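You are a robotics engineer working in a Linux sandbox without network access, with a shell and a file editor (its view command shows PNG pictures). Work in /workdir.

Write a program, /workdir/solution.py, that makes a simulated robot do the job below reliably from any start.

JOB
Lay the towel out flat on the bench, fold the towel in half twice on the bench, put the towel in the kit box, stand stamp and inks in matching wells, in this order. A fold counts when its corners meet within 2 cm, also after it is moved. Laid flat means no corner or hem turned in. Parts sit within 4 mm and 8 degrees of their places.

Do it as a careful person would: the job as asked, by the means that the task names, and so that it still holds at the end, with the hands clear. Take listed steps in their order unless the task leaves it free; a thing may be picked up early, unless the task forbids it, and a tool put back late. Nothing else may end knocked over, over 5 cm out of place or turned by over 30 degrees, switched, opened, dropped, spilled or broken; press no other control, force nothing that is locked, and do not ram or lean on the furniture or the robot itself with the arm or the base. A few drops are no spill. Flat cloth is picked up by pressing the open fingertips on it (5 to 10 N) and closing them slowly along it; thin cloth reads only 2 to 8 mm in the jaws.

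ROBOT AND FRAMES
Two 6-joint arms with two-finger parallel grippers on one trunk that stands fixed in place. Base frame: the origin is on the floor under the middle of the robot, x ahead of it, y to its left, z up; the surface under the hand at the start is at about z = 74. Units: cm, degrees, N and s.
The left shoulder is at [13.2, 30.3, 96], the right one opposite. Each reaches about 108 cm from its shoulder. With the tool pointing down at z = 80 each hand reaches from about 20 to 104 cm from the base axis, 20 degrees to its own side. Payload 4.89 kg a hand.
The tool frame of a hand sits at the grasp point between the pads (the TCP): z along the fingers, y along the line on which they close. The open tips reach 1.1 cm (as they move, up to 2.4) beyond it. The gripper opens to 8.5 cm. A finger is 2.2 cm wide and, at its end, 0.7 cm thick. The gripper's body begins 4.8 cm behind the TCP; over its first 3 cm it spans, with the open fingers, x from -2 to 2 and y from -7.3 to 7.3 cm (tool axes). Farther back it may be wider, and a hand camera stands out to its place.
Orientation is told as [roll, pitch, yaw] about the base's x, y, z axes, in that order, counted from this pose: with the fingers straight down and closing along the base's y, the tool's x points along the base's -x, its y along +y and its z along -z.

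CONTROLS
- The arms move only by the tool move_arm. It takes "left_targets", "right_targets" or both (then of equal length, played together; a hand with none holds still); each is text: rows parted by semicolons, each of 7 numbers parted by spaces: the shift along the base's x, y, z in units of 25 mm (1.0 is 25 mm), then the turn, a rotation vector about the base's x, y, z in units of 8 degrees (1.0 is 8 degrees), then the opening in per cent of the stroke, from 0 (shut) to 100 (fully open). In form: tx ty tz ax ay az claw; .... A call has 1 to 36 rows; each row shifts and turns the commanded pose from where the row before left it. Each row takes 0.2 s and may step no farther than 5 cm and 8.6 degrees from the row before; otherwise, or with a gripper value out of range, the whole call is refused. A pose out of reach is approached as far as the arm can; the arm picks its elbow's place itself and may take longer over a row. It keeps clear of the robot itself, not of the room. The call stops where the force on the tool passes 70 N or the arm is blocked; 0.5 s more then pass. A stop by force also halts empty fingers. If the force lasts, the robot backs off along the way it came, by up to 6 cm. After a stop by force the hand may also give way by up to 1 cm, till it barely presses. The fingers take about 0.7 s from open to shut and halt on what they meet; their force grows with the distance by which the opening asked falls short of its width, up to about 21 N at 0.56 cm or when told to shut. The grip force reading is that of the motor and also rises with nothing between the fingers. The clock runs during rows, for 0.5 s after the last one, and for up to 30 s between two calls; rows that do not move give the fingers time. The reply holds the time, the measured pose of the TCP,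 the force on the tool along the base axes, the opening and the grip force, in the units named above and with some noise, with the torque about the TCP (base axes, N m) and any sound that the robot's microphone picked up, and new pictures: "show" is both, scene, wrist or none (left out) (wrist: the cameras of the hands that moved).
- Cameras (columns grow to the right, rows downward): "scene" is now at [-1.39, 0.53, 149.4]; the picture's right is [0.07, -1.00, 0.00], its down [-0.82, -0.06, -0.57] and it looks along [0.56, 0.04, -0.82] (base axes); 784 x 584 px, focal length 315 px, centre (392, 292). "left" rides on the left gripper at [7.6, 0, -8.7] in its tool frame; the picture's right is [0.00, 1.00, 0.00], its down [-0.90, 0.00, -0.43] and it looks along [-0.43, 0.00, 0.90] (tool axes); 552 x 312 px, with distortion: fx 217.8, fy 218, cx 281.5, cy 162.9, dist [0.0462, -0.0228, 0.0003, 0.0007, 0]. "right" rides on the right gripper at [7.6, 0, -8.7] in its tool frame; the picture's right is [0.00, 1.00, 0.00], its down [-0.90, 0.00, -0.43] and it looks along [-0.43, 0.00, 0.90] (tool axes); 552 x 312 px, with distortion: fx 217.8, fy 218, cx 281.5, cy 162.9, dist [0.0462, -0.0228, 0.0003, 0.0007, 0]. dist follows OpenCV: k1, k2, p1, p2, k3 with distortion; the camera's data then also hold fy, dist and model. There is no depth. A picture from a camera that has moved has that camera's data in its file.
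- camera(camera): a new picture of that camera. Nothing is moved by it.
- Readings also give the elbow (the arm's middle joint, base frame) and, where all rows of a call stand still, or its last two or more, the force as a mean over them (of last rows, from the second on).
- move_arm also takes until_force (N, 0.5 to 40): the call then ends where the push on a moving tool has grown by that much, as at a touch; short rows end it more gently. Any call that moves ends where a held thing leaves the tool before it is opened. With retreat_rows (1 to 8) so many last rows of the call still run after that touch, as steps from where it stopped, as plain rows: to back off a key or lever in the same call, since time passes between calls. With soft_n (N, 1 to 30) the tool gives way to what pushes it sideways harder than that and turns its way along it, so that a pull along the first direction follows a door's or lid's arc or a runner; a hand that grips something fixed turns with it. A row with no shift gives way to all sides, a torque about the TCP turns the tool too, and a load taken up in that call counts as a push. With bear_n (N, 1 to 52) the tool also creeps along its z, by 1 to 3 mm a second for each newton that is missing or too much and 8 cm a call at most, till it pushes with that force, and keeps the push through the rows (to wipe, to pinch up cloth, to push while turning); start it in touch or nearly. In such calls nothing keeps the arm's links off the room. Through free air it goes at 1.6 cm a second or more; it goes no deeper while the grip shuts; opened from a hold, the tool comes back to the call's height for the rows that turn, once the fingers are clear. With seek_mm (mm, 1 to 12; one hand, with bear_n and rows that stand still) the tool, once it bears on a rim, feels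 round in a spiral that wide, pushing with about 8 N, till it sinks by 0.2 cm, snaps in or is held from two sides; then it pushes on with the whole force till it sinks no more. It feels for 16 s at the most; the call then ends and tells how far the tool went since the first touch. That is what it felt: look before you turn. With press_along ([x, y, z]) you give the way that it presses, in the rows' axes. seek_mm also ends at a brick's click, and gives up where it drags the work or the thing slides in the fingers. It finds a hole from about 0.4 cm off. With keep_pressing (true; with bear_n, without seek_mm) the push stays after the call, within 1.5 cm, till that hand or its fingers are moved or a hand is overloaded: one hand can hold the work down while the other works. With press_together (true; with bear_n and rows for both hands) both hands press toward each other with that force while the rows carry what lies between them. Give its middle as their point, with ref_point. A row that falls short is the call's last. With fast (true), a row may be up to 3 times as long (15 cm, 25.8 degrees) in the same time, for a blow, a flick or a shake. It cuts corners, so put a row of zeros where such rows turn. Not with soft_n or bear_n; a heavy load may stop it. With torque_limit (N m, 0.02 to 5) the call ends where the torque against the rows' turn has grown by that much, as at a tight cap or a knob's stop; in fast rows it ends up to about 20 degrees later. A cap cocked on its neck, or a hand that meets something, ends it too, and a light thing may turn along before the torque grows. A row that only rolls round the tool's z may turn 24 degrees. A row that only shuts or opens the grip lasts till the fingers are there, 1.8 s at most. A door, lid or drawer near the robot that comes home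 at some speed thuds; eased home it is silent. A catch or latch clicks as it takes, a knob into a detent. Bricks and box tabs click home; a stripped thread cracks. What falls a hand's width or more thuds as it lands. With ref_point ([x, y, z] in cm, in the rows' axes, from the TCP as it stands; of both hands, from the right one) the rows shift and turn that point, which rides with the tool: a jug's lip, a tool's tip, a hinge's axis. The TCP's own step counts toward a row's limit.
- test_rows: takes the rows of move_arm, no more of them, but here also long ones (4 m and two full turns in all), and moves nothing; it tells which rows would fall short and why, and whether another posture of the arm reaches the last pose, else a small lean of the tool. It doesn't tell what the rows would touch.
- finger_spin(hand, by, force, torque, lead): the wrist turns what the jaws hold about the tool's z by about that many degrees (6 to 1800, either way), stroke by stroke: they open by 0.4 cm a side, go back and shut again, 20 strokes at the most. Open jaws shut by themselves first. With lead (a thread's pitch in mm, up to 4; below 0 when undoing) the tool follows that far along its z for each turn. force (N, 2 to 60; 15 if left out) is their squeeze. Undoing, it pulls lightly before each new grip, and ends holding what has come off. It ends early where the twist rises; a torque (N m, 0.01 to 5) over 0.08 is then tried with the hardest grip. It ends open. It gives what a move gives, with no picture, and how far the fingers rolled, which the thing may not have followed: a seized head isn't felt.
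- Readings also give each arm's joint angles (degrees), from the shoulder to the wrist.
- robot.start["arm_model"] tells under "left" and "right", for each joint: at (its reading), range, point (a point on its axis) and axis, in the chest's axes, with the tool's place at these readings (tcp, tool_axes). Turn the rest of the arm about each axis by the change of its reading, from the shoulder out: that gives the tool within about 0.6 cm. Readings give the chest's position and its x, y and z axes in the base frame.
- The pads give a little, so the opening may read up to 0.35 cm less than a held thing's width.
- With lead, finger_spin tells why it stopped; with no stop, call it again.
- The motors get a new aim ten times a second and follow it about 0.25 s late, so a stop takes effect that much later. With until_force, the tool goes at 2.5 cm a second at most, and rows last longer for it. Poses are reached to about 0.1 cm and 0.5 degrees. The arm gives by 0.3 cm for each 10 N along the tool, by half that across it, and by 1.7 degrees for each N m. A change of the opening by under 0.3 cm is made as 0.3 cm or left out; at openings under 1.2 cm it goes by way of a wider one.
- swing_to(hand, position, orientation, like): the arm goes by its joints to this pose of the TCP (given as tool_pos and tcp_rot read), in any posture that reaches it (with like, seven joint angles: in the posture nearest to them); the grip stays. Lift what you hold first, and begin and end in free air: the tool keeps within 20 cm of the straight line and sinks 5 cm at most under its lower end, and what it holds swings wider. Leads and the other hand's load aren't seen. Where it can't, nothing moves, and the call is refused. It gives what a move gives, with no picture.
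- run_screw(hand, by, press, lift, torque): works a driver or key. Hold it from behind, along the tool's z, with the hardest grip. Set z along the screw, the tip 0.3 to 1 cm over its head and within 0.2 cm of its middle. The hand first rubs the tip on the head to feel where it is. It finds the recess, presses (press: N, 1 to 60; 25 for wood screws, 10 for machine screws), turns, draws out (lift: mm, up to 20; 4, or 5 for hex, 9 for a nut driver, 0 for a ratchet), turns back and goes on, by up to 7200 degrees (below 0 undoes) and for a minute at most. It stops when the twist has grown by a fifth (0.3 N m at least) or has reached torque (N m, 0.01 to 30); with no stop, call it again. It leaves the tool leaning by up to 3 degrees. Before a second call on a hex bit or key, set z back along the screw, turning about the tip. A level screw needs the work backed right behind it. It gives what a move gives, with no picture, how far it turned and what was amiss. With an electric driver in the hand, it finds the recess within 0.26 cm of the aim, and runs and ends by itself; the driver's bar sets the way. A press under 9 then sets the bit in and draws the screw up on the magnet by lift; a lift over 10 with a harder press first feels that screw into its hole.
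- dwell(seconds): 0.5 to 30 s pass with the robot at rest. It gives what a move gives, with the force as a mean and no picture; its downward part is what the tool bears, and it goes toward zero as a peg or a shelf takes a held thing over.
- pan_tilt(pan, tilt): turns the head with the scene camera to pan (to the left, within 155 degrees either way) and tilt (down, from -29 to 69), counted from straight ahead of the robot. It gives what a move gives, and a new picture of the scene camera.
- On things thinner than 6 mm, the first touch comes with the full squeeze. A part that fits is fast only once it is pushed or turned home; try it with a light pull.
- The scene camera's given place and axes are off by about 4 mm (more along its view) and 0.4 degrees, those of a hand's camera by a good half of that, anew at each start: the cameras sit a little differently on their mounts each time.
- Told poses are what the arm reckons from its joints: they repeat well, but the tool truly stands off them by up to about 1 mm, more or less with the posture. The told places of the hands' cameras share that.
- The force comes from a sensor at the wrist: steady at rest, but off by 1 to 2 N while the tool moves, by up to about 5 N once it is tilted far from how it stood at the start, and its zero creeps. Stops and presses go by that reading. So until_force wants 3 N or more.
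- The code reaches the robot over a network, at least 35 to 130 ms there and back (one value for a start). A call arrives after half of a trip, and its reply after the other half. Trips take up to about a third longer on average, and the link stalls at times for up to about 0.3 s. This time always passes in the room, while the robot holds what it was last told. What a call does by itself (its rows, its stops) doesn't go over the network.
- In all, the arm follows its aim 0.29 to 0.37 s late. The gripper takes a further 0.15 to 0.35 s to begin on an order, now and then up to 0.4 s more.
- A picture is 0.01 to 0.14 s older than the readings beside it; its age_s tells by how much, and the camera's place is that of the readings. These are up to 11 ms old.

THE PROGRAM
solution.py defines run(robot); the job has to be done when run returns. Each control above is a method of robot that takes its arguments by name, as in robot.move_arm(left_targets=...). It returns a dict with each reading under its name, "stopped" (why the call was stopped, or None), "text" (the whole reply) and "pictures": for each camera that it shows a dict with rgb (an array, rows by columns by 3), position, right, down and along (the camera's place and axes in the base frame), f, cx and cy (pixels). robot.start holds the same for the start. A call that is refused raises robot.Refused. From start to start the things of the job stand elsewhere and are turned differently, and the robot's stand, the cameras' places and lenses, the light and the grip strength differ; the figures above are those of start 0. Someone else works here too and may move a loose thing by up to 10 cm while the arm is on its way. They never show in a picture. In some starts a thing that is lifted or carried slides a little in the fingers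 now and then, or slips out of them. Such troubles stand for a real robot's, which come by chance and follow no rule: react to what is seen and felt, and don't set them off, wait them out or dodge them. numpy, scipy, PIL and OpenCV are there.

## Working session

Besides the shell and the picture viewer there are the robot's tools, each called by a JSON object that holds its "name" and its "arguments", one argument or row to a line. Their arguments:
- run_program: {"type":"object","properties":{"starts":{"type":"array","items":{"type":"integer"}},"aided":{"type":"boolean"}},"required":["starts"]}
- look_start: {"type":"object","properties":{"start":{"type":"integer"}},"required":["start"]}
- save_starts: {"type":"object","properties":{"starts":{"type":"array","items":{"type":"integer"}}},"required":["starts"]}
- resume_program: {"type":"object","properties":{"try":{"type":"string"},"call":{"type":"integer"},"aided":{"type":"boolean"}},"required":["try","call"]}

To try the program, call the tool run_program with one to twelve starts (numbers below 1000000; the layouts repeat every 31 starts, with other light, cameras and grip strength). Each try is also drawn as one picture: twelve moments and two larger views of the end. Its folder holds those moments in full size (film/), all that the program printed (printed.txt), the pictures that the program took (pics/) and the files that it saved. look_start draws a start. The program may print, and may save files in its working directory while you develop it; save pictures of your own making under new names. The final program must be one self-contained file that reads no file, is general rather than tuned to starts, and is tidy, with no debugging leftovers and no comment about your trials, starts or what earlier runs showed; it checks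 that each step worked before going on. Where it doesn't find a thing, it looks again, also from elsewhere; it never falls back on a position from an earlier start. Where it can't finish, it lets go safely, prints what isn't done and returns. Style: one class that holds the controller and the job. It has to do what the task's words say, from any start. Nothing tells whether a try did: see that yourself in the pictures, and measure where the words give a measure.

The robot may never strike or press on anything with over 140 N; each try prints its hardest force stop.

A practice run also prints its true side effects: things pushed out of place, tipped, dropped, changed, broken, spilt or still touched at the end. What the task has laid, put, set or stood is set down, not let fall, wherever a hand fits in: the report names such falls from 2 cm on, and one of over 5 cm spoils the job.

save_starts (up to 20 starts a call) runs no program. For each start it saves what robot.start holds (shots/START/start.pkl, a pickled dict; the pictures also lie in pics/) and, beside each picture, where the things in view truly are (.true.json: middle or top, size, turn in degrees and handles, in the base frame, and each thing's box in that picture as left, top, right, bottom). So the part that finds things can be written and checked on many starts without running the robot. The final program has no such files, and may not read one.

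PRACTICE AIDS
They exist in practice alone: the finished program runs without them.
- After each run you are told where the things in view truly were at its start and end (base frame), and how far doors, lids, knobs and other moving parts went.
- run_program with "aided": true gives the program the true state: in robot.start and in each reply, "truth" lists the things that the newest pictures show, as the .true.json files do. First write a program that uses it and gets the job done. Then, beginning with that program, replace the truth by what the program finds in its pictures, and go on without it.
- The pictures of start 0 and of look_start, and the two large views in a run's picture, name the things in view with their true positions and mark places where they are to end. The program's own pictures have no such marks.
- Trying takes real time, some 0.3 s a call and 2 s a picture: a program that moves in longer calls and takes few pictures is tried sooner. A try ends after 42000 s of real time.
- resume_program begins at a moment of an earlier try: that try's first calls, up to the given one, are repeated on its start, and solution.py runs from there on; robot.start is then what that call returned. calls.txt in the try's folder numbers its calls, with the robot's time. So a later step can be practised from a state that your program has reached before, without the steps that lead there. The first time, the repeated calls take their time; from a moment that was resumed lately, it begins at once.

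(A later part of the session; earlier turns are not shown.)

```bash
cd /workdir && cat src/20_see.py src/30_survey.py; nproc; free -g | head -2
```

```text
    # ------------------------------------------------------------------ cameras

    def picture(self, camera):
        return self.prepared(camera, self.call("camera", camera=camera)["pictures"][camera])

    def prepared(self, camera, raw):
        """A picture with its corrected camera, and a mask of the pixels that aren't robot."""
        axes = np.array([raw["right"], raw["down"], raw["along"]], float)
        picture = SimpleNamespace(
            rgb=self.balanced(raw["rgb"], self.wood_seen[camera]), axes=axes,
            position=np.asarray(raw["position"]) + self.mount_error[camera] @ axes,
            focal=np.array([raw["f"], raw.get("fy", raw["f"])]),
            centre=np.array([raw["cx"], raw["cy"]]) - 0.5, dist=raw.get("dist", np.zeros(5)))
        picture.clear = np.ones(picture.rgb.shape[:2], np.uint8)
        ball = self.unit([point for point in np.ndindex(3, 3, 3) if point != (1, 1, 1)]
                         - np.ones(3))
        for hand in HANDS:
            if hand == camera:
                solids = self.own_fingers(hand)
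            else:
                solids = [sphere[:3] + 1.25 * sphere[3] * ball
                          for sphere in self.body(hand, self.pose(hand), self.width(hand))]
            for solid in solids:
                pixels = self.project(picture, solid)
                pixels = pixels[np.isfinite(pixels).all(axis=1)].astype(np.int32)
                if len(pixels) > 2:
                    cv2.fillConvexPoly(picture.clear, cv2.convexHull(pixels), 0)
        return picture

    def balanced(self, rgb, earlier):
        """The picture with its colour cast taken out, so that wood always looks alike.

        `earlier` collects how the wood looked to this camera, to tell it from the walls.
        """
        rgb = np.array(rgb, np.float32)
        red, green, blue = np.moveaxis(rgb, -1, 0)
        unclipped = green * np.minimum((green + 4) / (blue + 4), 1.2)
        red += np.clip((red - 240) / 12, 0, 1) * np.maximum(unclipped - red, 0)
        some = rgb[::3, ::3].reshape(-1, 3)
        warmth = self.warmth(some)
        least = max(self.warmth(np.median(earlier, axis=0)) - 0.13, 0.16) if earlier else 0.16
        wood = some[(warmth > least) & (warmth < 0.62) & (some[:, 1] > 70)]
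        if len(wood) > 600:
            earlier.append(160 * np.median(wood / wood[:, 1:2], axis=0))
        return rgb * np.float32(160 * WOOD / earlier[-1]) if earlier else rgb

    def own_fingers(self, hand):
        """Corner points of convex solids that cover a hand's fingers, for its own camera."""
        pose, half = self.pose(hand), self.width(hand) / 2
        short = self.shortening(2 * half)
        pad = [(half - 0.25, short - 0.25), (half + 1.2, short - 0.25),
               (half - 0.25, short + 4), (half + 2.0, short + 4)]
        link = [(half - 0.8, short + 3.5), (3.0 + 1.28 * half, short + 4.5 - 0.3 * half), (half + 4.2, 9), (-0.1, 9)]
        return [pose[:3] + self.turn_of(pose).apply([(x, sign * y, z) for y, z in outline
                                                     for x in (-depth, depth)])
                for sign in (-1, 1) for outline, depth in ((pad, 1.3), (link, 2.1))]

    @staticmethod
    def project(picture, points):
        """Pixels of base-frame points; NaN for those far outside the view."""
        local = (np.asarray(points, float) - picture.position) @ picture.axes.T
        depth = np.where(local[..., 2] > 0.5, local[..., 2], np.nan)
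        x, y = local[..., 0] / depth, local[..., 1] / depth
        k1, k2, p1, p2, k3 = picture.dist
        r = np.minimum(x * x + y * y, 2.6)
        gain = 1 + r * (k1 + r * (k2 + r * k3))
        bent = np.stack([x * gain + 2 * p1 * x * y + p2 * (r + 2 * x * x),
                         y * gain + 2 * p2 * x * y + p1 * (r + 2 * y * y)], axis=-1)
        return picture.centre + picture.focal * np.clip(bent, -30, 30)

    def sample(self, picture, points):
        """The colours that a picture shows at a 2-D array of points, and which it really sees."""
        pixels = np.nan_to_num(self.project(picture, points), nan=-9.0).astype(np.float32)
        rgb = cv2.remap(picture.rgb, pixels, None, cv2.INTER_LINEAR, borderMode=cv2.BORDER_REPLICATE)
        return rgb, cv2.remap(picture.clear, pixels, None, cv2.INTER_NEAREST) > 0

    @staticmethod
    def grid(bounds, cell, z):
        """A level raster of points: rows run along x and columns along y."""
        x, y = np.mgrid[bounds[0]:bounds[1]:cell, bounds[2]:bounds[3]:cell]
        return SimpleNamespace(origin=np.array([bounds[0], bounds[2]]), cell=cell,
                               points=np.dstack([x, y, np.full_like(x, z)]))

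    def grid_around(self, point, half, cell, z):
        return self.grid((point[0] - half, point[0] + half, point[1] - half, point[1] + half),
                         cell, z)

    @staticmethod
    def read(grid, layer, points):
        """Values of a raster at base-frame points."""
        index = (np.asarray(points)[..., :2] - grid.origin) / grid.cell
        values = ndimage.map_coordinates(layer, index.reshape(-1, 2).T, order=1, mode="nearest")
        return values.reshape(index.shape[:-1])

    @staticmethod
    def warmth(rgb):
        """Red over blue, in logs: high on wood, near zero on the towel, below it on stripes."""
        return np.log((rgb[..., 0] + 4.0) / (rgb[..., 2] + 4.0))

    @staticmethod
    def ink_strength(rgb, ink):
        """How strongly each pixel shows an ink's colour; above zero counts as that colour."""
        red, green, blue = np.moveaxis(np.log(rgb + 12.0), -1, 0)
        return {"red": np.minimum(red - green - 0.36, 1.5 * (red - green) - (red - blue) - 0.05),
                "yellow": np.minimum(2 * green - blue - red - 0.18, red - green + 0.12),
                "green": np.minimum(green - red - 0.09, 3 * (green - blue) - 0.15),
                "blue": np.minimum(blue - red - 0.25, 3 * (blue - green) - 0.3)}[ink]

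    @staticmethod
    def disc(radius):
        return cv2.getStructuringElement(cv2.MORPH_ELLIPSE, (2 * radius + 1, 2 * radius + 1))

    def tidied(self, mask, opened, closed=0):
        mask = cv2.morphologyEx(mask.astype(np.uint8), cv2.MORPH_CLOSE, self.disc(closed))
        return cv2.morphologyEx(mask, cv2.MORPH_OPEN, self.disc(opened)) > 0

    @staticmethod
    def largest(mask, weight=None):
        labels, count = ndimage.label(mask)
        if not count:
            return np.zeros(mask.shape, bool)
        sizes = ndimage.sum(mask if weight is None else weight, labels, range(1, count + 1))
        return labels == 1 + np.argmax(sizes)

    def fingertip_pixels(self, picture):
        """Middle column, spacing and top row of the wide-open fingertips; None if unclear."""
        found = []
        for sign in (-1, 1):
            column, row = (picture.centre + [76 * sign, 38]).astype(int)
            patch = picture.rgb[row - 25:row + 40, column - 30:column + 30]
            shade = cv2.GaussianBlur(1.6 * patch[..., 0] - patch[..., 2], (0, 0), 0.7)
            shade = cv2.resize(shade, None, fx=4, fy=4, interpolation=cv2.INTER_CUBIC)
            dark = self.largest(self.tidied(shade < np.percentile(shade, [10, 70]).mean(), 4))
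            x, y, wide, _ = cv2.boundingRect(dark.astype(np.uint8))
            found.append((column - 30.5 + (x + wide * (sign < 0)) / 4, row - 25.5 + y / 4, y))
        (u0, v0, top0), (u1, v1, top1) = found
        if abs(v0 - v1) > 1.6 or abs(u1 - u0 - 151) > 12 or min(top0, top1) < 8:
            return None
        return (u0 + u1) / 2, u1 - u0, (v0 + v1) / 2

    def calibrate(self, hand, pictures):
        """Find how a hand's camera sits on its mount from where it sees its own fingertips."""
        seen = [tips for tips in map(self.fingertip_pixels, pictures) if tips]
        if not seen:
            return
        column, spacing, row = np.median(seen, axis=0)
        focal, centre = pictures[0].focal, pictures[0].centre
        depth = STROKE * focal[0] / spacing
        self.mount_error[hand] = np.array([(centre[0] - column) / focal[0] * depth,
                                           1.76 - (row - centre[1]) / focal[1] * (depth - 0.6),
                                           12.25 - depth])

    def viewpoint(self, hand, target, distance, yaws):
        """The most upright pose whose camera has the target in view, clear of the fingers."""
        outward = self.unit(target[:2] - self.arms[hand].base[:2])
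        for lean in range(0, 75, 3):
            for yaw in yaws:
                pose = self.at(target, 0.0, yaw, lean * outward)
                sight, mount = self.turn_of(pose).apply([[0.15, 0, -0.99], CAMERA_MOUNT])
                pose[:3] = np.append(target[:2], BENCH_Z) - distance * sight - mount
                pose[2] = max(pose[2], BENCH_Z + 9)
                if self.comfortable(hand, pose):
                    return pose
        return pose

    # ------------------------------------------------------------------ the bench

    def survey(self):
        self.bench = self.map_room()
        self.towel_near = self.bench.towel
        self.find_kit(self.bench.kit)
        self.box_home = self.box.centre
        self.mark_obstacles()
        self.site = self.choose_site()

    def map_room(self):
        """Map the bench with all cameras, from more places until it shows the towel and the kit."""
        pictures = {camera: [self.picture(camera)] for camera in (*HANDS, "scene")}
        for ahead, spread, pan in ((60.0, 0.0, 25.0), (66.0, 12.0, -25.0), (52.0, -8.0, 50.0)):
            places = {hand: (ahead, self.robot.start[hand + "_tool_pos"][1] + 6) for hand in HANDS}
            places["left"] += np.array([0, spread])
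            self.travel({hand: self.at(places[hand], BENCH_Z + 42, -70 * SIDE[hand])
                         for hand in HANDS}, opening=STROKE)
            reply = self.call("pan_tilt", pan=pan, tilt=48.0)
            pictures["scene"].append(self.prepared("scene", reply["pictures"]["scene"]))
            for hand in HANDS:
                pictures[hand].append(self.picture(hand))
                self.calibrate(hand, pictures[hand])
            bench = self.map_bench(sum(pictures.values(), []))
            if bench.towel is not None and bench.kit is not None:
                return bench
        raise RuntimeError("the towel or the kit is nowhere to be seen")

    def map_bench(self, pictures):
        """Join pictures into a top view: the bench top, the towel, the kit and other things."""
        grid = self.grid(ROOM, 0.5, BENCH_Z)
        seen, cold, vivid, inked = (np.zeros(grid.points.shape[:2]) for _ in range(4))
        for picture in pictures:
            rgb, valid = self.sample(picture, grid.points)
            rgb = cv2.GaussianBlur(rgb, (0, 0), 0.7)
            warmth = self.warmth(rgb)
            seen += valid
            cold += valid & (warmth < WOOD_WARMTH - 0.18)
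            vivid += valid & (warmth > WOOD_WARMTH + 0.35)
            inked += valid & (np.maximum(self.ink_strength(rgb, "red"),
                                         self.ink_strength(rgb, "green")) > 0)
        wooden = self.largest(self.tidied((seen > 0) & (cold <= 0.25 * seen), 7))
        edges = self.edges_of(grid, wooden)
        edges[2] = self.brink_in(pictures, *edges[2])
        inside = self.within(grid, edges)
        heap = self.largest(self.tidied((inside > 1.5) & (cold > 0.6 * seen), 2))
        kit = (inked > 0) & (inside > 1.5)
        return SimpleNamespace(
            grid=grid, edges=edges, inside=inside, back=edges[0][0], depth=edges[0][1],
            clutter=self.tidied((vivid > 0.5 * seen) & (inside > 1.5), 2),
            towel=grid.points[heap][:, :2].mean(axis=0) if heap.sum() > 250 else None,
            kit=np.median(grid.points[kit][:, :2], axis=0) if kit.sum() > 40 else None)

    def edges_of(self, grid, wooden):
        """Outward way and distance of each edge of the wooden top, the far one first."""
        if not wooden.any():
            raise RuntimeError("the bench is nowhere to be seen")
        points = grid.points[..., :2]
        rim = points[wooden & ~ndimage.binary_erosion(wooden)]
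        rim = rim[(rim[:, 0] < ROOM[1] - 2) & (rim[:, 1] > ROOM[2] + 2)]

        def crowding(angle):
            counts = [np.bincount((rim @ self.toward(angle + turn) + 300).astype(int))
                      for turn in (0, 90)]
            return sum((count ** 2).sum() for count in counts)

        angle, edges = max(np.arange(-45, 45, 0.5), key=crowding), []
        for turn in (0, 90, 180, 270):
            way = self.toward(angle + turn)
            counts, bins = np.histogram(points[wooden] @ way, np.arange(-200.25, 200, 0.5))
            counts = ndimage.uniform_filter1d(counts.astype(float), 3)
            edge = bins[1:][counts > 0.3 * np.percentile(counts[counts > 1], 75)].max()
            edges.append((way, edge + 1.2 * min(way[0], 0)))
        return edges

    def brink_in(self, pictures, out, rough):
        """The bench's near edge, placed anew by the views that don't show its wooden front."""
        distances = rough + np.arange(-8, 4, 0.25)
        points = np.multiply.outer(distances, [out]) + np.outer(np.arange(-50, 51), self.leftward(out))
        steps = np.zeros(len(distances))
        for picture in pictures:
            if picture.position[0] > TRUNK_FRONT:
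                rgb, valid = self.sample(picture, np.insert(points, 2, BENCH_Z, axis=2))
                steps += np.gradient(rgb @ [1, 0, -1], axis=0)[:, valid.all(axis=0)].sum(axis=1)
        edge = distances[ndimage.gaussian_filter1d(steps, 1.5).argmin()]
        return out, edge - 0.8 if steps.any() else rough

    @staticmethod
    def within(grid, edges):
        """How far each cell of the map is from the nearest edge of the bench, or from the robot."""
        return np.min([grid.points[..., 0] - ROOM[0] - 5,
                       *(edge - grid.points[..., :2] @ way for way, edge in edges)], axis=0)

    def round_things(self, picture, grid, ink, radius, hollow):
        """Middles of an ink's rings (hollow) or caps that a picture shows on a level plane."""
        rgb, valid = self.sample(picture, grid.points)
        strength = cv2.GaussianBlur(self.ink_strength(rgb, ink), (0, 0), 0.08 / grid.cell)
        mask = ((strength > 0) & valid).astype(np.float32)
        reach = int((radius + 0.7) / grid.cell)
        distance = grid.cell * np.hypot(*np.mgrid[-reach:reach + 1, -reach:reach + 1])
        filled = (distance < radius - 0.1) & (distance > (radius - 0.55) * hollow - 0.01)
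        around = (distance > radius + 0.25) & (distance < radius + 0.7)
        core = distance < 1.3
        kernel = filled / filled.sum() - 0.6 * around / around.sum() - hollow * core / core.sum()
        match = cv2.filter2D(mask, -1, kernel.astype(np.float32), borderType=cv2.BORDER_CONSTANT)
        match = cv2.GaussianBlur(match, (0, 0), 0.1 / grid.cell)
        best = np.unravel_index(match.argmax(), match.shape)
        return grid.points[best][:2] if match[best] > (0.45 if hollow else 0.62) else None

    def box_in(self, picture, near):
        """The kit box, placed by its rings or the pots in them; None unless three show."""
        low, high = (self.grid_around(near, 28, 0.1, z) for z in (WELL_Z, TRAY_Z + POT_HEIGHT - 0.4))
        rings = {rank: self.round_things(picture, high, ink, CAP_RADIUS, False) if ink in self.done
                 else self.round_things(picture, low, ink, RING_RADIUS, True)
                 for rank, ink in enumerate(INKS)}
        rings = {rank: ring for rank, ring in rings.items() if ring is not None}
        if len(rings) < 3:
            return None
        slope, first = np.polyfit(list(rings), list(rings.values()), 1)
        if (abs(np.linalg.norm(slope) - WELL_PITCH) > 0.3
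                or any(self.gap(first + rank * slope, ring) > 0.4 for rank, ring in rings.items())):
            return None
        along = -self.unit(slope)
        across = self.leftward(along)
        middle = first + 1.5 * slope
        wells = {ink: middle + (1.5 - rank) * WELL_PITCH * along for rank, ink in enumerate(INKS)}
        wells["stamp"] = wells["red"] + STAMP_PITCH * along
        centre = wells["yellow"] + 0.2 * along + 10.9 * across
        return SimpleNamespace(along=along, across=across, wells=wells, centre=centre,
                               bay=centre + 3.3 * across)

    def views_over(self, near):
        """Pictures of the bench round a point, by the right hand from one place after another."""
        for aside, distance, yaw in (((0, 0), 40, 90), ((0, -10), 50, 90), ((-6, 4), 46, 45),
                                     ((6, 10), 54, 90)):
            self.travel({"right": self.viewpoint("right", near + aside, distance, [yaw])})
            yield self.picture("right")

    def find_kit(self, near):
        """Place the box and the pots; the stamp is first looked for amid the pots."""
        for picture in self.views_over(near):
            self.box = self.box or self.box_in(picture, near)
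            grid = self.grid_around(near, 32, 0.1, TRAY_Z + POT_HEIGHT)
            for ink in INKS:
                cap = self.round_things(picture, grid, ink, CAP_RADIUS, False)
                if cap is not None:
                    self.parts.setdefault(ink, cap)
            if self.box and len(self.parts) == len(INKS):
                self.parts["stamp"] = np.median(list(self.parts.values()), axis=0)
                return
        raise RuntimeError("the kit box or a pot was not found")

    def find_box(self):
        near = self.box.wells["yellow"]
        for picture in self.views_over(near):
            box = self.box_in(picture, near)
            if box:
                self.box = box
                return
        raise RuntimeError("the kit box was not found")

    def depth_in_box(self, points):
        axes = np.column_stack([self.box.along, self.box.across])
        return BOX_HALF - np.abs((points[..., :2] - self.box.centre) @ axes).max(axis=-1)

    def depth_in_bay(self, points):
        axes = np.column_stack([self.box.along, self.box.across])
        return (BAY_HALVES - np.abs((points[..., :2] - self.box.bay) @ axes)).min(axis=-1)

    def mark_obstacles(self):
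        """Add to the map how far each cell is from the box, the tray and other things."""
        points = self.bench.grid.points[..., :2]
        taken = self.bench.clutter | (self.depth_in_box(points) > 0)
        pots = np.array(list(self.parts.values()))
        axes = np.linalg.svd(pots - pots.mean(axis=0))[2].T
        taken |= ((points @ axes > (pots @ axes).min(axis=0) - [2.8, 3.5])
                  & (points @ axes < (pots @ axes).max(axis=0) + [2.8, 3.5])).all(axis=2)
        self.bench.clear = self.bench.grid.cell * (ndimage.distance_transform_edt(~taken)
                                                   - ndimage.distance_transform_edt(taken))

    def clearance(self, points):
        return self.read(self.bench.grid, self.bench.clear, points)

    def on_bench(self, points):
        return self.read(self.bench.grid, self.bench.inside, points)

    def elbow_room(self, points):
        """How far a point on the bench is from other things, or from slipping off its edge."""
        return np.minimum(self.clearance(points), self.on_bench(points) + 1.2)

    def footing(self, points):
        """The least room round these points, if they are all on the bench or all in the bay."""
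        return max(self.elbow_room(points).min(), self.depth_in_bay(points).min())

    def choose_site(self):
        """The free part of the bench where both hands get at the spread towel best."""
        centres = self.bench.grid.points[::2, ::2, :2].reshape(-1, 2)
        centres = centres[np.minimum(self.clearance(centres), self.on_bench(centres)) > 16]
        if not len(centres):
            raise RuntimeError("there is no room to spread the towel")
        best = None
        for angle in range(-45, 46, 5):
            ahead, left = self.toward(angle), self.toward(angle + 90)
            outline = centres[:, None] + PATCH * [TOWEL_LONG, TOWEL_SHORT] @ [left, ahead]
            margins = [self.clearance(outline).min(axis=1) - 1.5,
                       self.on_bench(outline).min(axis=1) - 3.5,
                       self.bench.depth - (outline @ self.bench.back).max(axis=1) - 7.0]
            for hand in HANDS:
                side = centres + SIDE[hand] * (TOWEL_LONG / 2 - 1) * left
                near, far = (side + way * (TOWEL_SHORT / 2 - 1) * ahead for way in (-1, 1))
                x, y = (near - self.arms[hand].base[:2]).T
                margins += [self.clearance(near) - 4.0, 31 + 29 * SIDE[hand] * np.arctan2(y, x)]
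                margins += [0.6 * (103.0 - np.linalg.norm(corner - self.arms[hand].base[:2], axis=1))
                            for corner in (near, far)]
            score = -np.exp(-0.6 * np.array(margins)).sum(axis=0) - 1e-4 * abs(angle)
            if best is None or score.max() > best.score:
                best = SimpleNamespace(score=score.max(), centre=centres[score.argmax()],
                                       ahead=ahead, left=left, angle=float(angle))
        return best

    def on_site(self, ahead, left):
        return self.site.centre + ahead * self.site.ahead + left * self.site.left

2
               total        used        free      shared  buff/cache   available
Mem:               3           0           3           0           0           3
```

```bash
cd /workdir/src && awk 'length>106 {print FILENAME":"FNR":"$0}' *.py | cut -c1-60 | wc -l; cat ../dev/ed.py ../dev/build.sh
```

```text
40
def sub(f,a,b):
    f='/workdir/src/'+f if '/' not in f else f
    s=open(f).read(); assert s.count(a)==1,(f,a,s.count(a)); open(f,'w').write(s.replace(a,b))
def method(f,name,new):
    import re
    f='/workdir/src/'+f; s=open(f).read()
    m=re.search(r'(    @staticmethod\n)?    def '+name+r'\(.*?\n(?=\n    (def |@|# ---)|\n*\Z)',s,re.S); assert m,name
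    rest=s[m.end():]
    open(f,'w').write(s[:m.start()]+(new.strip('\n')+'\n'+rest if new else rest[1:]))
#!/bin/bash
# usage: build.sh [wrapper files]
cd /workdir; cat src/*.py > dev/core.py; cat dev/core.py "$@" > solution.py; python3 -m py_compile solution.py
python3 -c "import runpy; runpy.run_path(\"/workdir/solution.py\")"
```

```bash
cd /workdir && cp -r src src_bak_163 && cp solution.py tmp/before_wrap.py && cat > tmp/wrap.py <<'EOF'
import sys; sys.path.insert(0,'dev')
from ed import sub
H='00_head.py'
s=open('src/'+H).read()
a=s.index('HANDS = ('); b=s.index('\n\nclass KitJob')
s=s[:a]+'''# The robot.
HANDS = ("left", "right")
SIDE = {"left": 1.0, "right": -1.0}
OTHER = {"left": "right", "right": "left"}
STROKE = 8.5                    # widest opening of the jaws
TIP = 2.4                       # from the TCP to the shut fingertips
CAMERA_MOUNT = (-7.6, 0.0, 8.7 + TIP)       # a hand's camera, from its fingertips
FINGERTIP_HALVES = (0.9, 0.5)   # of the end face of the shut fingers
WRIST_RANGE = 168.0
MAX_LEAN = 42.0                 # at the bench; with more, the forearm comes down on things
TRUNK_FRONT = 26.0              # a wrist stays ahead of this
NEAREST_HOLD = 32.0             # a crease is carried no nearer to an arm's base
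ARM_GAP = 2.5                   # least room between the two arms

# The bench.
BENCH_Z = 74.0
ROOM = (15.0, 135.0, -105.0, 115.0)         # x and y bounds of the bench map
WOOD = np.array([1.17, 1.0, 0.815])         # the bench's colour in a balanced picture
WOOD_WARMTH = 0.35

# The towel, and laying it flat.
TOWEL_LONG, TOWEL_SHORT = 47.3, 34.4
TOWEL_AREA = TOWEL_LONG * TOWEL_SHORT
TOWEL_DIAGONAL = float(np.hypot(TOWEL_LONG, TOWEL_SHORT))
TOWEL_TIME = 2900.0             # no new attempt at flattening the towel begins after this
NEAR, FAR = -1, 1               # the towel's two long sides, and the ways toward them
FIRM = 0.135                    # jaws narrower than this hold cloth by its very edge
DOUBLED = 0.225                 # jaws wider than this hold more than one layer
FOURFOLD = (0.34, 0.85)         # jaws between these widths hold a ridge of two layers
OUTLINE_STEP = 0.2
PATCH = np.array(list(product(np.linspace(-0.5, 0.5, 9), repeat=2)))    # points all over a unit square
BITES = (2.6, 3.0, 3.8, 4.8)    # how much of a corner a pinch takes in, try after try
TOP_BITE = 3.3                  # a pinch this small takes only the top layer
TRAIL_WIDTHS = (7, 10, 13, 14, 14, 12, 10, 8, 6)    # room beside a trailed towel, tail to head
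FLING = ((-24, 0), (-16, 0), (-8, 0), (0, 0), (0, -2), (-7, -9), (-14, -17), (-17, -20))    # ahead, up
FLAT_TOLERANCE = 0.92           # a corner that lacks more than this may be turned in
HOVER = 0.12                    # of a smoothing finger above the cloth

# Folding.  The tables go by the number of layers that the towel has when it is lifted.
PAD_LONG, PAD_SHORT = TOWEL_LONG / 2, TOWEL_SHORT / 2       # the towel, folded twice
PAD_THICKNESS = 0.3
GRIP_INSETS = {1: 2.2, 2: 1.4, 4: 1.6}      # of a pinch from the end of a crease
CREASE_BITES = {1: 2.3, 2: 2.1, 4: 1.9}     # how much of a crease is in the jaws
TAUTNESS = {1: 0.014, 2: 0.010, 4: -0.006}  # by this share a carried crease is stretched
HEM_INSETS = 3 * (-0.2, -0.2, 0.1, 0.4)     # a pinch on two hems takes only their very edge
RIDGE_OPENING, WIDE_OPENING, RIDGE_FORCE = 4.6, 8.2, 10
DABS = np.arange(-6.6, 6.7, 2.2)            # along each half of the first fold
DAB_INSET = 1.3                 # of a dab from the edge of a fold
BAY_REACH = 13.1                # from the middle of the bay to where the last crease comes to lie
BRINK_ROOM = 28.0               # cloth can hang before a bench that is this far from the robot

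# How far the outline of the folded towel may be from its rectangle: in width, length and corners.
ROUGH_TOLERANCE = (3.0, 5.0, 2.6)
STRIP_TOLERANCE = (0.9, 1.6, 1.6)
PAD_TOLERANCE = (1.3, 1.55, 1.25)
BOXED_TOLERANCE = (1.55, 1.65, 1.25)

# How a lifted crease comes down.  Each stage gives the way still to go and the height, both as
# a share of the hanging length and some cm, and then the tilt of the hands.
OVER_BRINK = ((1, 7, 1, 2, 0), (1, 6, 0.45, 0, 0), (0.6, 3, 0.37, 0, 20), (0.25, 3, 0, 2.5, 30),
              (0, 0, 0, 1.3, 30))
OVER_WALL = ((1, 7, 1, 1.5, 0), (1, 0, 1, -0.5, 0), (0.2, 0, 0.36, 0, 0), (0, -0.8, 0, 1.3, 0),
             (0, 0, 0, 1.3, 30))
WITH_SWING = ((1, 15, 1, 2, 0), (1, -3, 1, -6, 15), (0, 0, 0, 1.2, 30))
SWING = ((0.39, 0), (0, 0), (0.5, 0.125), (1, 1))       # shares ahead and down

# The kit.
INKS = ("red", "yellow", "green", "blue")
PARTS = ("stamp", *INKS)
TRAY_Z = BENCH_Z + 0.5          # floor of the tray, and of the box
WELL_Z = BENCH_Z + 2.3          # top of the insert that holds the wells
BOX_HALF, BOX_DEPTH = 14.5, 3.1
BAY_HALVES = np.array([13.8, 10.5])         # of the box's compartment for the towel
WELL_PITCH, STAMP_PITCH = 5.4, 5.8
RING_RADIUS, CAP_RADIUS, KNOB_RADIUS = 2.47, 1.8, 1.28
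STAMP_SIDE, BLOCK_HEIGHT, STAMP_HEIGHT = 3.8, 2.7, 6.3
POT_HEIGHT = 4.9
PART_HEIGHT = {"stamp": STAMP_HEIGHT, **dict.fromkeys(INKS, POT_HEIGHT)}
GRIP_HEIGHT = {"stamp": BLOCK_HEIGHT, **dict.fromkeys(INKS, 2.4)}       # fingertips above a part's foot
'''+s[b:]
open('src/'+H,'w').write(s)

sub('10_arm.py','''        if joints.spare < 0.9 or before is not None and abs(joints.twist - self.posture(hand, before).twist) > 180:
''','''        if joints.spare < 0.9 or (before is not None
                                  and abs(joints.twist - self.posture(hand, before).twist) > 180):
''')
sub('20_see.py','''(3.0 + 1.28 * half, short + 4.5 - 0.3 * half), (half + 4.2, 9), (-0.1, 9)]''','''(3.0 + 1.28 * half, short + 4.5 - 0.3 * half),
                (half + 4.2, 9), (-0.1, 9)]''')
sub('40_towel_see.py','''            self.travel({hand: self.overhead(hand, corner.point + corner.aside, self.site.angle - 90 * SIDE[hand])
''','''            self.travel({hand: self.overhead(hand, corner.point + corner.aside,
                                             self.site.angle - 90 * SIDE[hand])
''')
T='50_towel_hold.py'
sub(T,'''                {hand: self.changed(tip, point=tip.point - tip.out) for hand, tip in tips.items()}, bite, held)''','''                {hand: self.changed(tip, point=tip.point - tip.out) for hand, tip in tips.items()},
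                bite, held)''')
sub(T,'''22 else 5) for pose in poses.values()):''','''22 else 5)
               for pose in poses.values()):''')
sub(T,'''            self.iron([SimpleNamespace(point=place, depth=1.0, out=self.unit(SIDE[hand] * berth.left - berth.ahead))
''','''            self.iron([SimpleNamespace(point=place, depth=1.0,
                                       out=self.unit(SIDE[hand] * berth.left - berth.ahead))
''')
sub(T,'''            return SimpleNamespace(middle=self.on_site(ahead, left) + (PAD_SHORT - drop) * self.toward(angle),
                                   ahead=self.toward(angle), left=self.toward(angle + 90), turn=turn, drop=drop)
''','''            return SimpleNamespace(
                middle=self.on_site(ahead, left) + (PAD_SHORT - drop) * self.toward(angle),
                ahead=self.toward(angle), left=self.toward(angle + 90), turn=turn, drop=drop)
''')
sub(T,'''                twist = self.posture(hand, self.at(tips[0], BENCH_Z, 0.0)).twist + grip.last_yaw + berth.turn
''','''                twist = (self.posture(hand, self.at(tips[0], BENCH_Z, 0.0)).twist
                         + grip.last_yaw + berth.turn)
''')
sub(T,'''                    for change in product(range(-42, 43, 7), range(-6, 16, 3), range(-6, 10, 3))), key=trouble)''','''                    for change in product(range(-42, 43, 7), range(-6, 16, 3), range(-6, 10, 3))),
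                   key=trouble)''')
sub(T,'''            farthest = self.allowed(hand, self.at(place, BENCH_Z + berth.drop + 4.3, grip.hung_yaw + berth.turn))
            paths[hand] = [self.raised(self.shifted(farthest, ahead * berth.ahead), up) for ahead, up in FLING]
''','''            farthest = self.allowed(hand, self.at(place, BENCH_Z + berth.drop + 4.3,
                                                  grip.hung_yaw + berth.turn))
            paths[hand] = [self.raised(self.shifted(farthest, ahead * berth.ahead), up)
                           for ahead, up in FLING]
''')
S='55_smooth.py'
sub(S,'''            room > 1.0 and all(self.plan_pair(pair, -side) for side, pair in self.corners_of(shape).items()))''','''            room > 1.0 and all(self.plan_pair(pair, -side)
                               for side, pair in self.corners_of(shape).items()))''')
sub(S,'''        stands = self.cheapest({hand: list(self.pressings(hand, track)) for hand, track in tracks.items()}, 0.0)''','''        stands = self.cheapest({hand: list(self.pressings(hand, track))
                                for hand, track in tracks.items()}, 0.0)''')
F='60_fold.py'
sub(F,'''                               layers=layers, sense=int(layers == 4), width=width, depth=depth, sidestep=0.0, hem=1,
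                               inset=HEM_INSETS[0],
''','''                               layers=layers, sense=int(layers == 4), width=width, depth=depth,
                               sidestep=0.0, hem=1, inset=HEM_INSETS[0],
''')
sub(F,'''                                         self.heading(-SIDE[hand] * way)) for hand in HANDS}, opening=STROKE)''','''                                         self.heading(-SIDE[hand] * way))
                     for hand in HANDS}, opening=STROKE)''')
sub(F,'''        return self.out_to_hem(self.changed(self.crease_of(shape, crease.heading, 2), sense=crease.sense), shape)''','''        return self.out_to_hem(
            self.changed(self.crease_of(shape, crease.heading, 2), sense=crease.sense), shape)''')
sub(F,'''            self.travel({hand: self.raised(stand.pose, 2.6) for hand, stand in stands.items()}, opening=WIDE_OPENING)''','''            self.travel({hand: self.raised(stand.pose, 2.6) for hand, stand in stands.items()},
                        opening=WIDE_OPENING)''')
sub(F,'''            yield SimpleNamespace(pose=pose, cost=np.hypot(*pose[4:6]) + abs(pose - self.pose(hand))[3:].sum() / 2)''','''            yield SimpleNamespace(pose=pose,
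                                  cost=np.hypot(*pose[4:6]) + abs(pose - self.pose(hand))[3:].sum() / 2)''')
sub(F,'''        return [SimpleNamespace(end=self.box.bay + (BAY_REACH - CREASE_BITES[4]) * way, heading=self.heading(way),
                                floor=TRAY_Z, profile=OVER_WALL[skip:], trouble=6.0 * skip + self.drift(way))
''','''        return [SimpleNamespace(end=self.box.bay + (BAY_REACH - CREASE_BITES[4]) * way,
                                heading=self.heading(way), floor=TRAY_Z, profile=OVER_WALL[skip:],
                                trouble=6.0 * skip + self.drift(way))
''')
sub(F,'''        ends = (brink - crease.drop - 2.5 - crease.layers) * out + np.outer(np.arange(-60, 60), self.leftward(out))''','''        ends = ((brink - crease.drop - 2.5 - crease.layers) * out
                + np.outer(np.arange(-60, 60), self.leftward(out)))''')
sub(F,'''OVER_WALL, crease.drop - 2, 1 + self.drift(way))''','''OVER_WALL, crease.drop - 2,
                                      1 + self.drift(way))''')
sub(F,'''            yield from self.rated(crease, ends, crease.heading + turn, WITH_SWING, crease.drop + 12, trouble)''','''            yield from self.rated(crease, ends, crease.heading + turn, WITH_SWING, crease.drop + 12,
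                                  trouble)''')
sub(F,'''            cost = (bend / 12) ** 2 + ((tilt - wish) / (45 - abs(wish) / 2)) ** 2 + ((tilt - grip.tilt) / 70) ** 2''','''            cost = ((bend / 12) ** 2 + ((tilt - wish) / (45 - abs(wish) / 2)) ** 2
                    + ((tilt - grip.tilt) / 70) ** 2)''')
sub(F,'''        under = lines[:, :2] + np.multiply.outer(np.linspace(-0.5, 0.5, 7) * crease.span, self.toward(lines[:, 3] + 90).T)''','''        under = lines[:, :2] + np.multiply.outer(np.linspace(-0.5, 0.5, 7) * crease.span,
                                                 self.toward(lines[:, 3] + 90).T)''')
sub(F,'''            cost = berth.trouble + 2 * self.strain(first) + (turn / 120) ** 2 + 4.0 * (sense == -crease.sense)
''','''            cost = (berth.trouble + 2 * self.strain(first) + (turn / 120) ** 2
                    + 4.0 * (sense == -crease.sense))
''')
sub(F,'''                holds.append(self.cheapest({hand: list(self.posed(hand, self.next_leanings(grip, line[4]), line))
                                            for hand, grip in holds[-1].items()}, 1.0))''','''                holds.append(self.cheapest(
                    {hand: list(self.posed(hand, self.next_leanings(grip, line[4]), line))
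                     for hand, grip in holds[-1].items()}, 1.0))''')
sub(F,'''        swings = {hand: [high + (low - high) * [ahead, ahead, down, ahead, ahead, ahead] for ahead, down in SWING]
''','''        swings = {hand: [high + (low - high) * [ahead, ahead, down, ahead, ahead, ahead]
                         for ahead, down in SWING]
''')
EOF
python3 tmp/wrap.py && dev/build.sh && python3 - <<'EOF'
import ast, runpy, numpy as np
a=ast.parse(open('/workdir/tmp/before_wrap.py').read()); b=ast.parse(open('/workdir/solution.py').read())
ca=[n for n in a.body if isinstance(n,ast.ClassDef)][0]; cb=[n for n in b.body if isinstance(n,ast.ClassDef)][0]
print('class same', ast.dump(ca)==ast.dump(cb))
A=runpy.run_path('/workdir/tmp/before_wrap.py'); B=runpy.run_path('/workdir/solution.py')
print([k for k in set(A)|set(B) if k.isupper() and (k not in A or k not in B or repr(A[k])!=repr(B[k]))])
EOF
cd src && awk 'length>108 {print FILENAME":"FNR":"$0}' *.py
```

```text
class same True
[]
50_towel_hold.py:385:            track = tip.point + depth * self.unit((1 - share) * way - share * tip.out) + np.outer((0, 6), way)
60_fold.py:248:            upright = self.at(line[:2] + grip.offset * along, line[2], line[3] + grip.turn, grip.lean * along)
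60_fold.py:281:                    sequel = self.easiest_lift(self.crease_after(plan), min(budget - plan.cost, 25.0), False)
60_fold.py:383:        self.go({hand: [self.shifted(pose, z=BENCH_Z + 3)] for hand, pose in poses.items()}, opening=opening)
```

```bash
cd /workdir && cat > tmp/smoke.py <<'EOF'
import sys; sys.path.insert(0,'tmp')
from fake import *
j=fake(6); j.state['time']=0
full=shp(j,j.on_site(0,0),j.site.left,47.3,34.4)
# cut a corner
box=j.box_round(full); c=box.corners[0]; out=j.unit(c-full.centre)
o=full.outline.copy(); d=(o-c)@out+1.2; o-=np.outer(np.maximum(d,0),out)
cut=j.changed(full,outline=j.evened(o)); cut.cut=np.zeros(len(cut.outline),bool)
for s in (full,cut):
    j.shape=s
    print([ (round(f.size,2),round(f.depth,2)) for f in j.flaws_over(s,0.5)])
    r=j.smooth_out(s); print(j.lies_flat(r,1.3), j.lies_flat(r,2.0), round(j.T))
j.shape=full; print(j.lies_flat(cut,2.0))
j.report('x'); print(j.lay_flat(True).area)
print(j.tug(full,j.tips_of(full)[0]))
EOF
OMP_NUM_THREADS=1 timeout 100 python3 tmp/smoke.py
```

```text
[]
True True 9
[(np.float64(1.2), np.float64(1.2))]
False False 32
True
0 s: x.
1627.12
False
```

```bash
cd /workdir && python3 - <<'EOF' && dev/build.sh && python3 dev/lint.py && tail -4 solution.py
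import sys; sys.path.insert(0,'dev')
from ed import sub
sub('50_towel_hold.py','''            track = tip.point + depth * self.unit((1 - share) * way - share * tip.out) + np.outer((0, 6), way)''','''            track = (tip.point + depth * self.unit((1 - share) * way - share * tip.out)
                     + np.outer((0, 6), way))''')
F='60_fold.py'
sub(F,'''line[2], line[3] + grip.turn, grip.lean * along)''','''line[2], line[3] + grip.turn,
                              grip.lean * along)''')
sub(F,'''                    sequel = self.easiest_lift(self.crease_after(plan), min(budget - plan.cost, 25.0), False)''','''                    sequel = self.easiest_lift(self.crease_after(plan), min(budget - plan.cost, 25.0),
                                               False)''')
sub(F,'''        self.go({hand: [self.shifted(pose, z=BENCH_Z + 3)] for hand, pose in poses.items()}, opening=opening)''','''        self.go({hand: [self.shifted(pose, z=BENCH_Z + 3)] for hand, pose in poses.items()},
                opening=opening)''')
EOF
```

```text
2342 lines; 77 long


def run(robot):
    KitJob(robot).work()
```

```bash
cd /workdir && cat src/*.py | cmp - solution.py && grep -n "^TOWEL_TIME" solution.py && ls -dt */ | head -5 && ls -t tries 2>/dev/null | head -3
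```

```text
39:TOWEL_TIME = 2900.0             # no new attempt at flattening the towel begins after this
__pycache__/
tmp/
src_bak_163/
runs/
dev/
```

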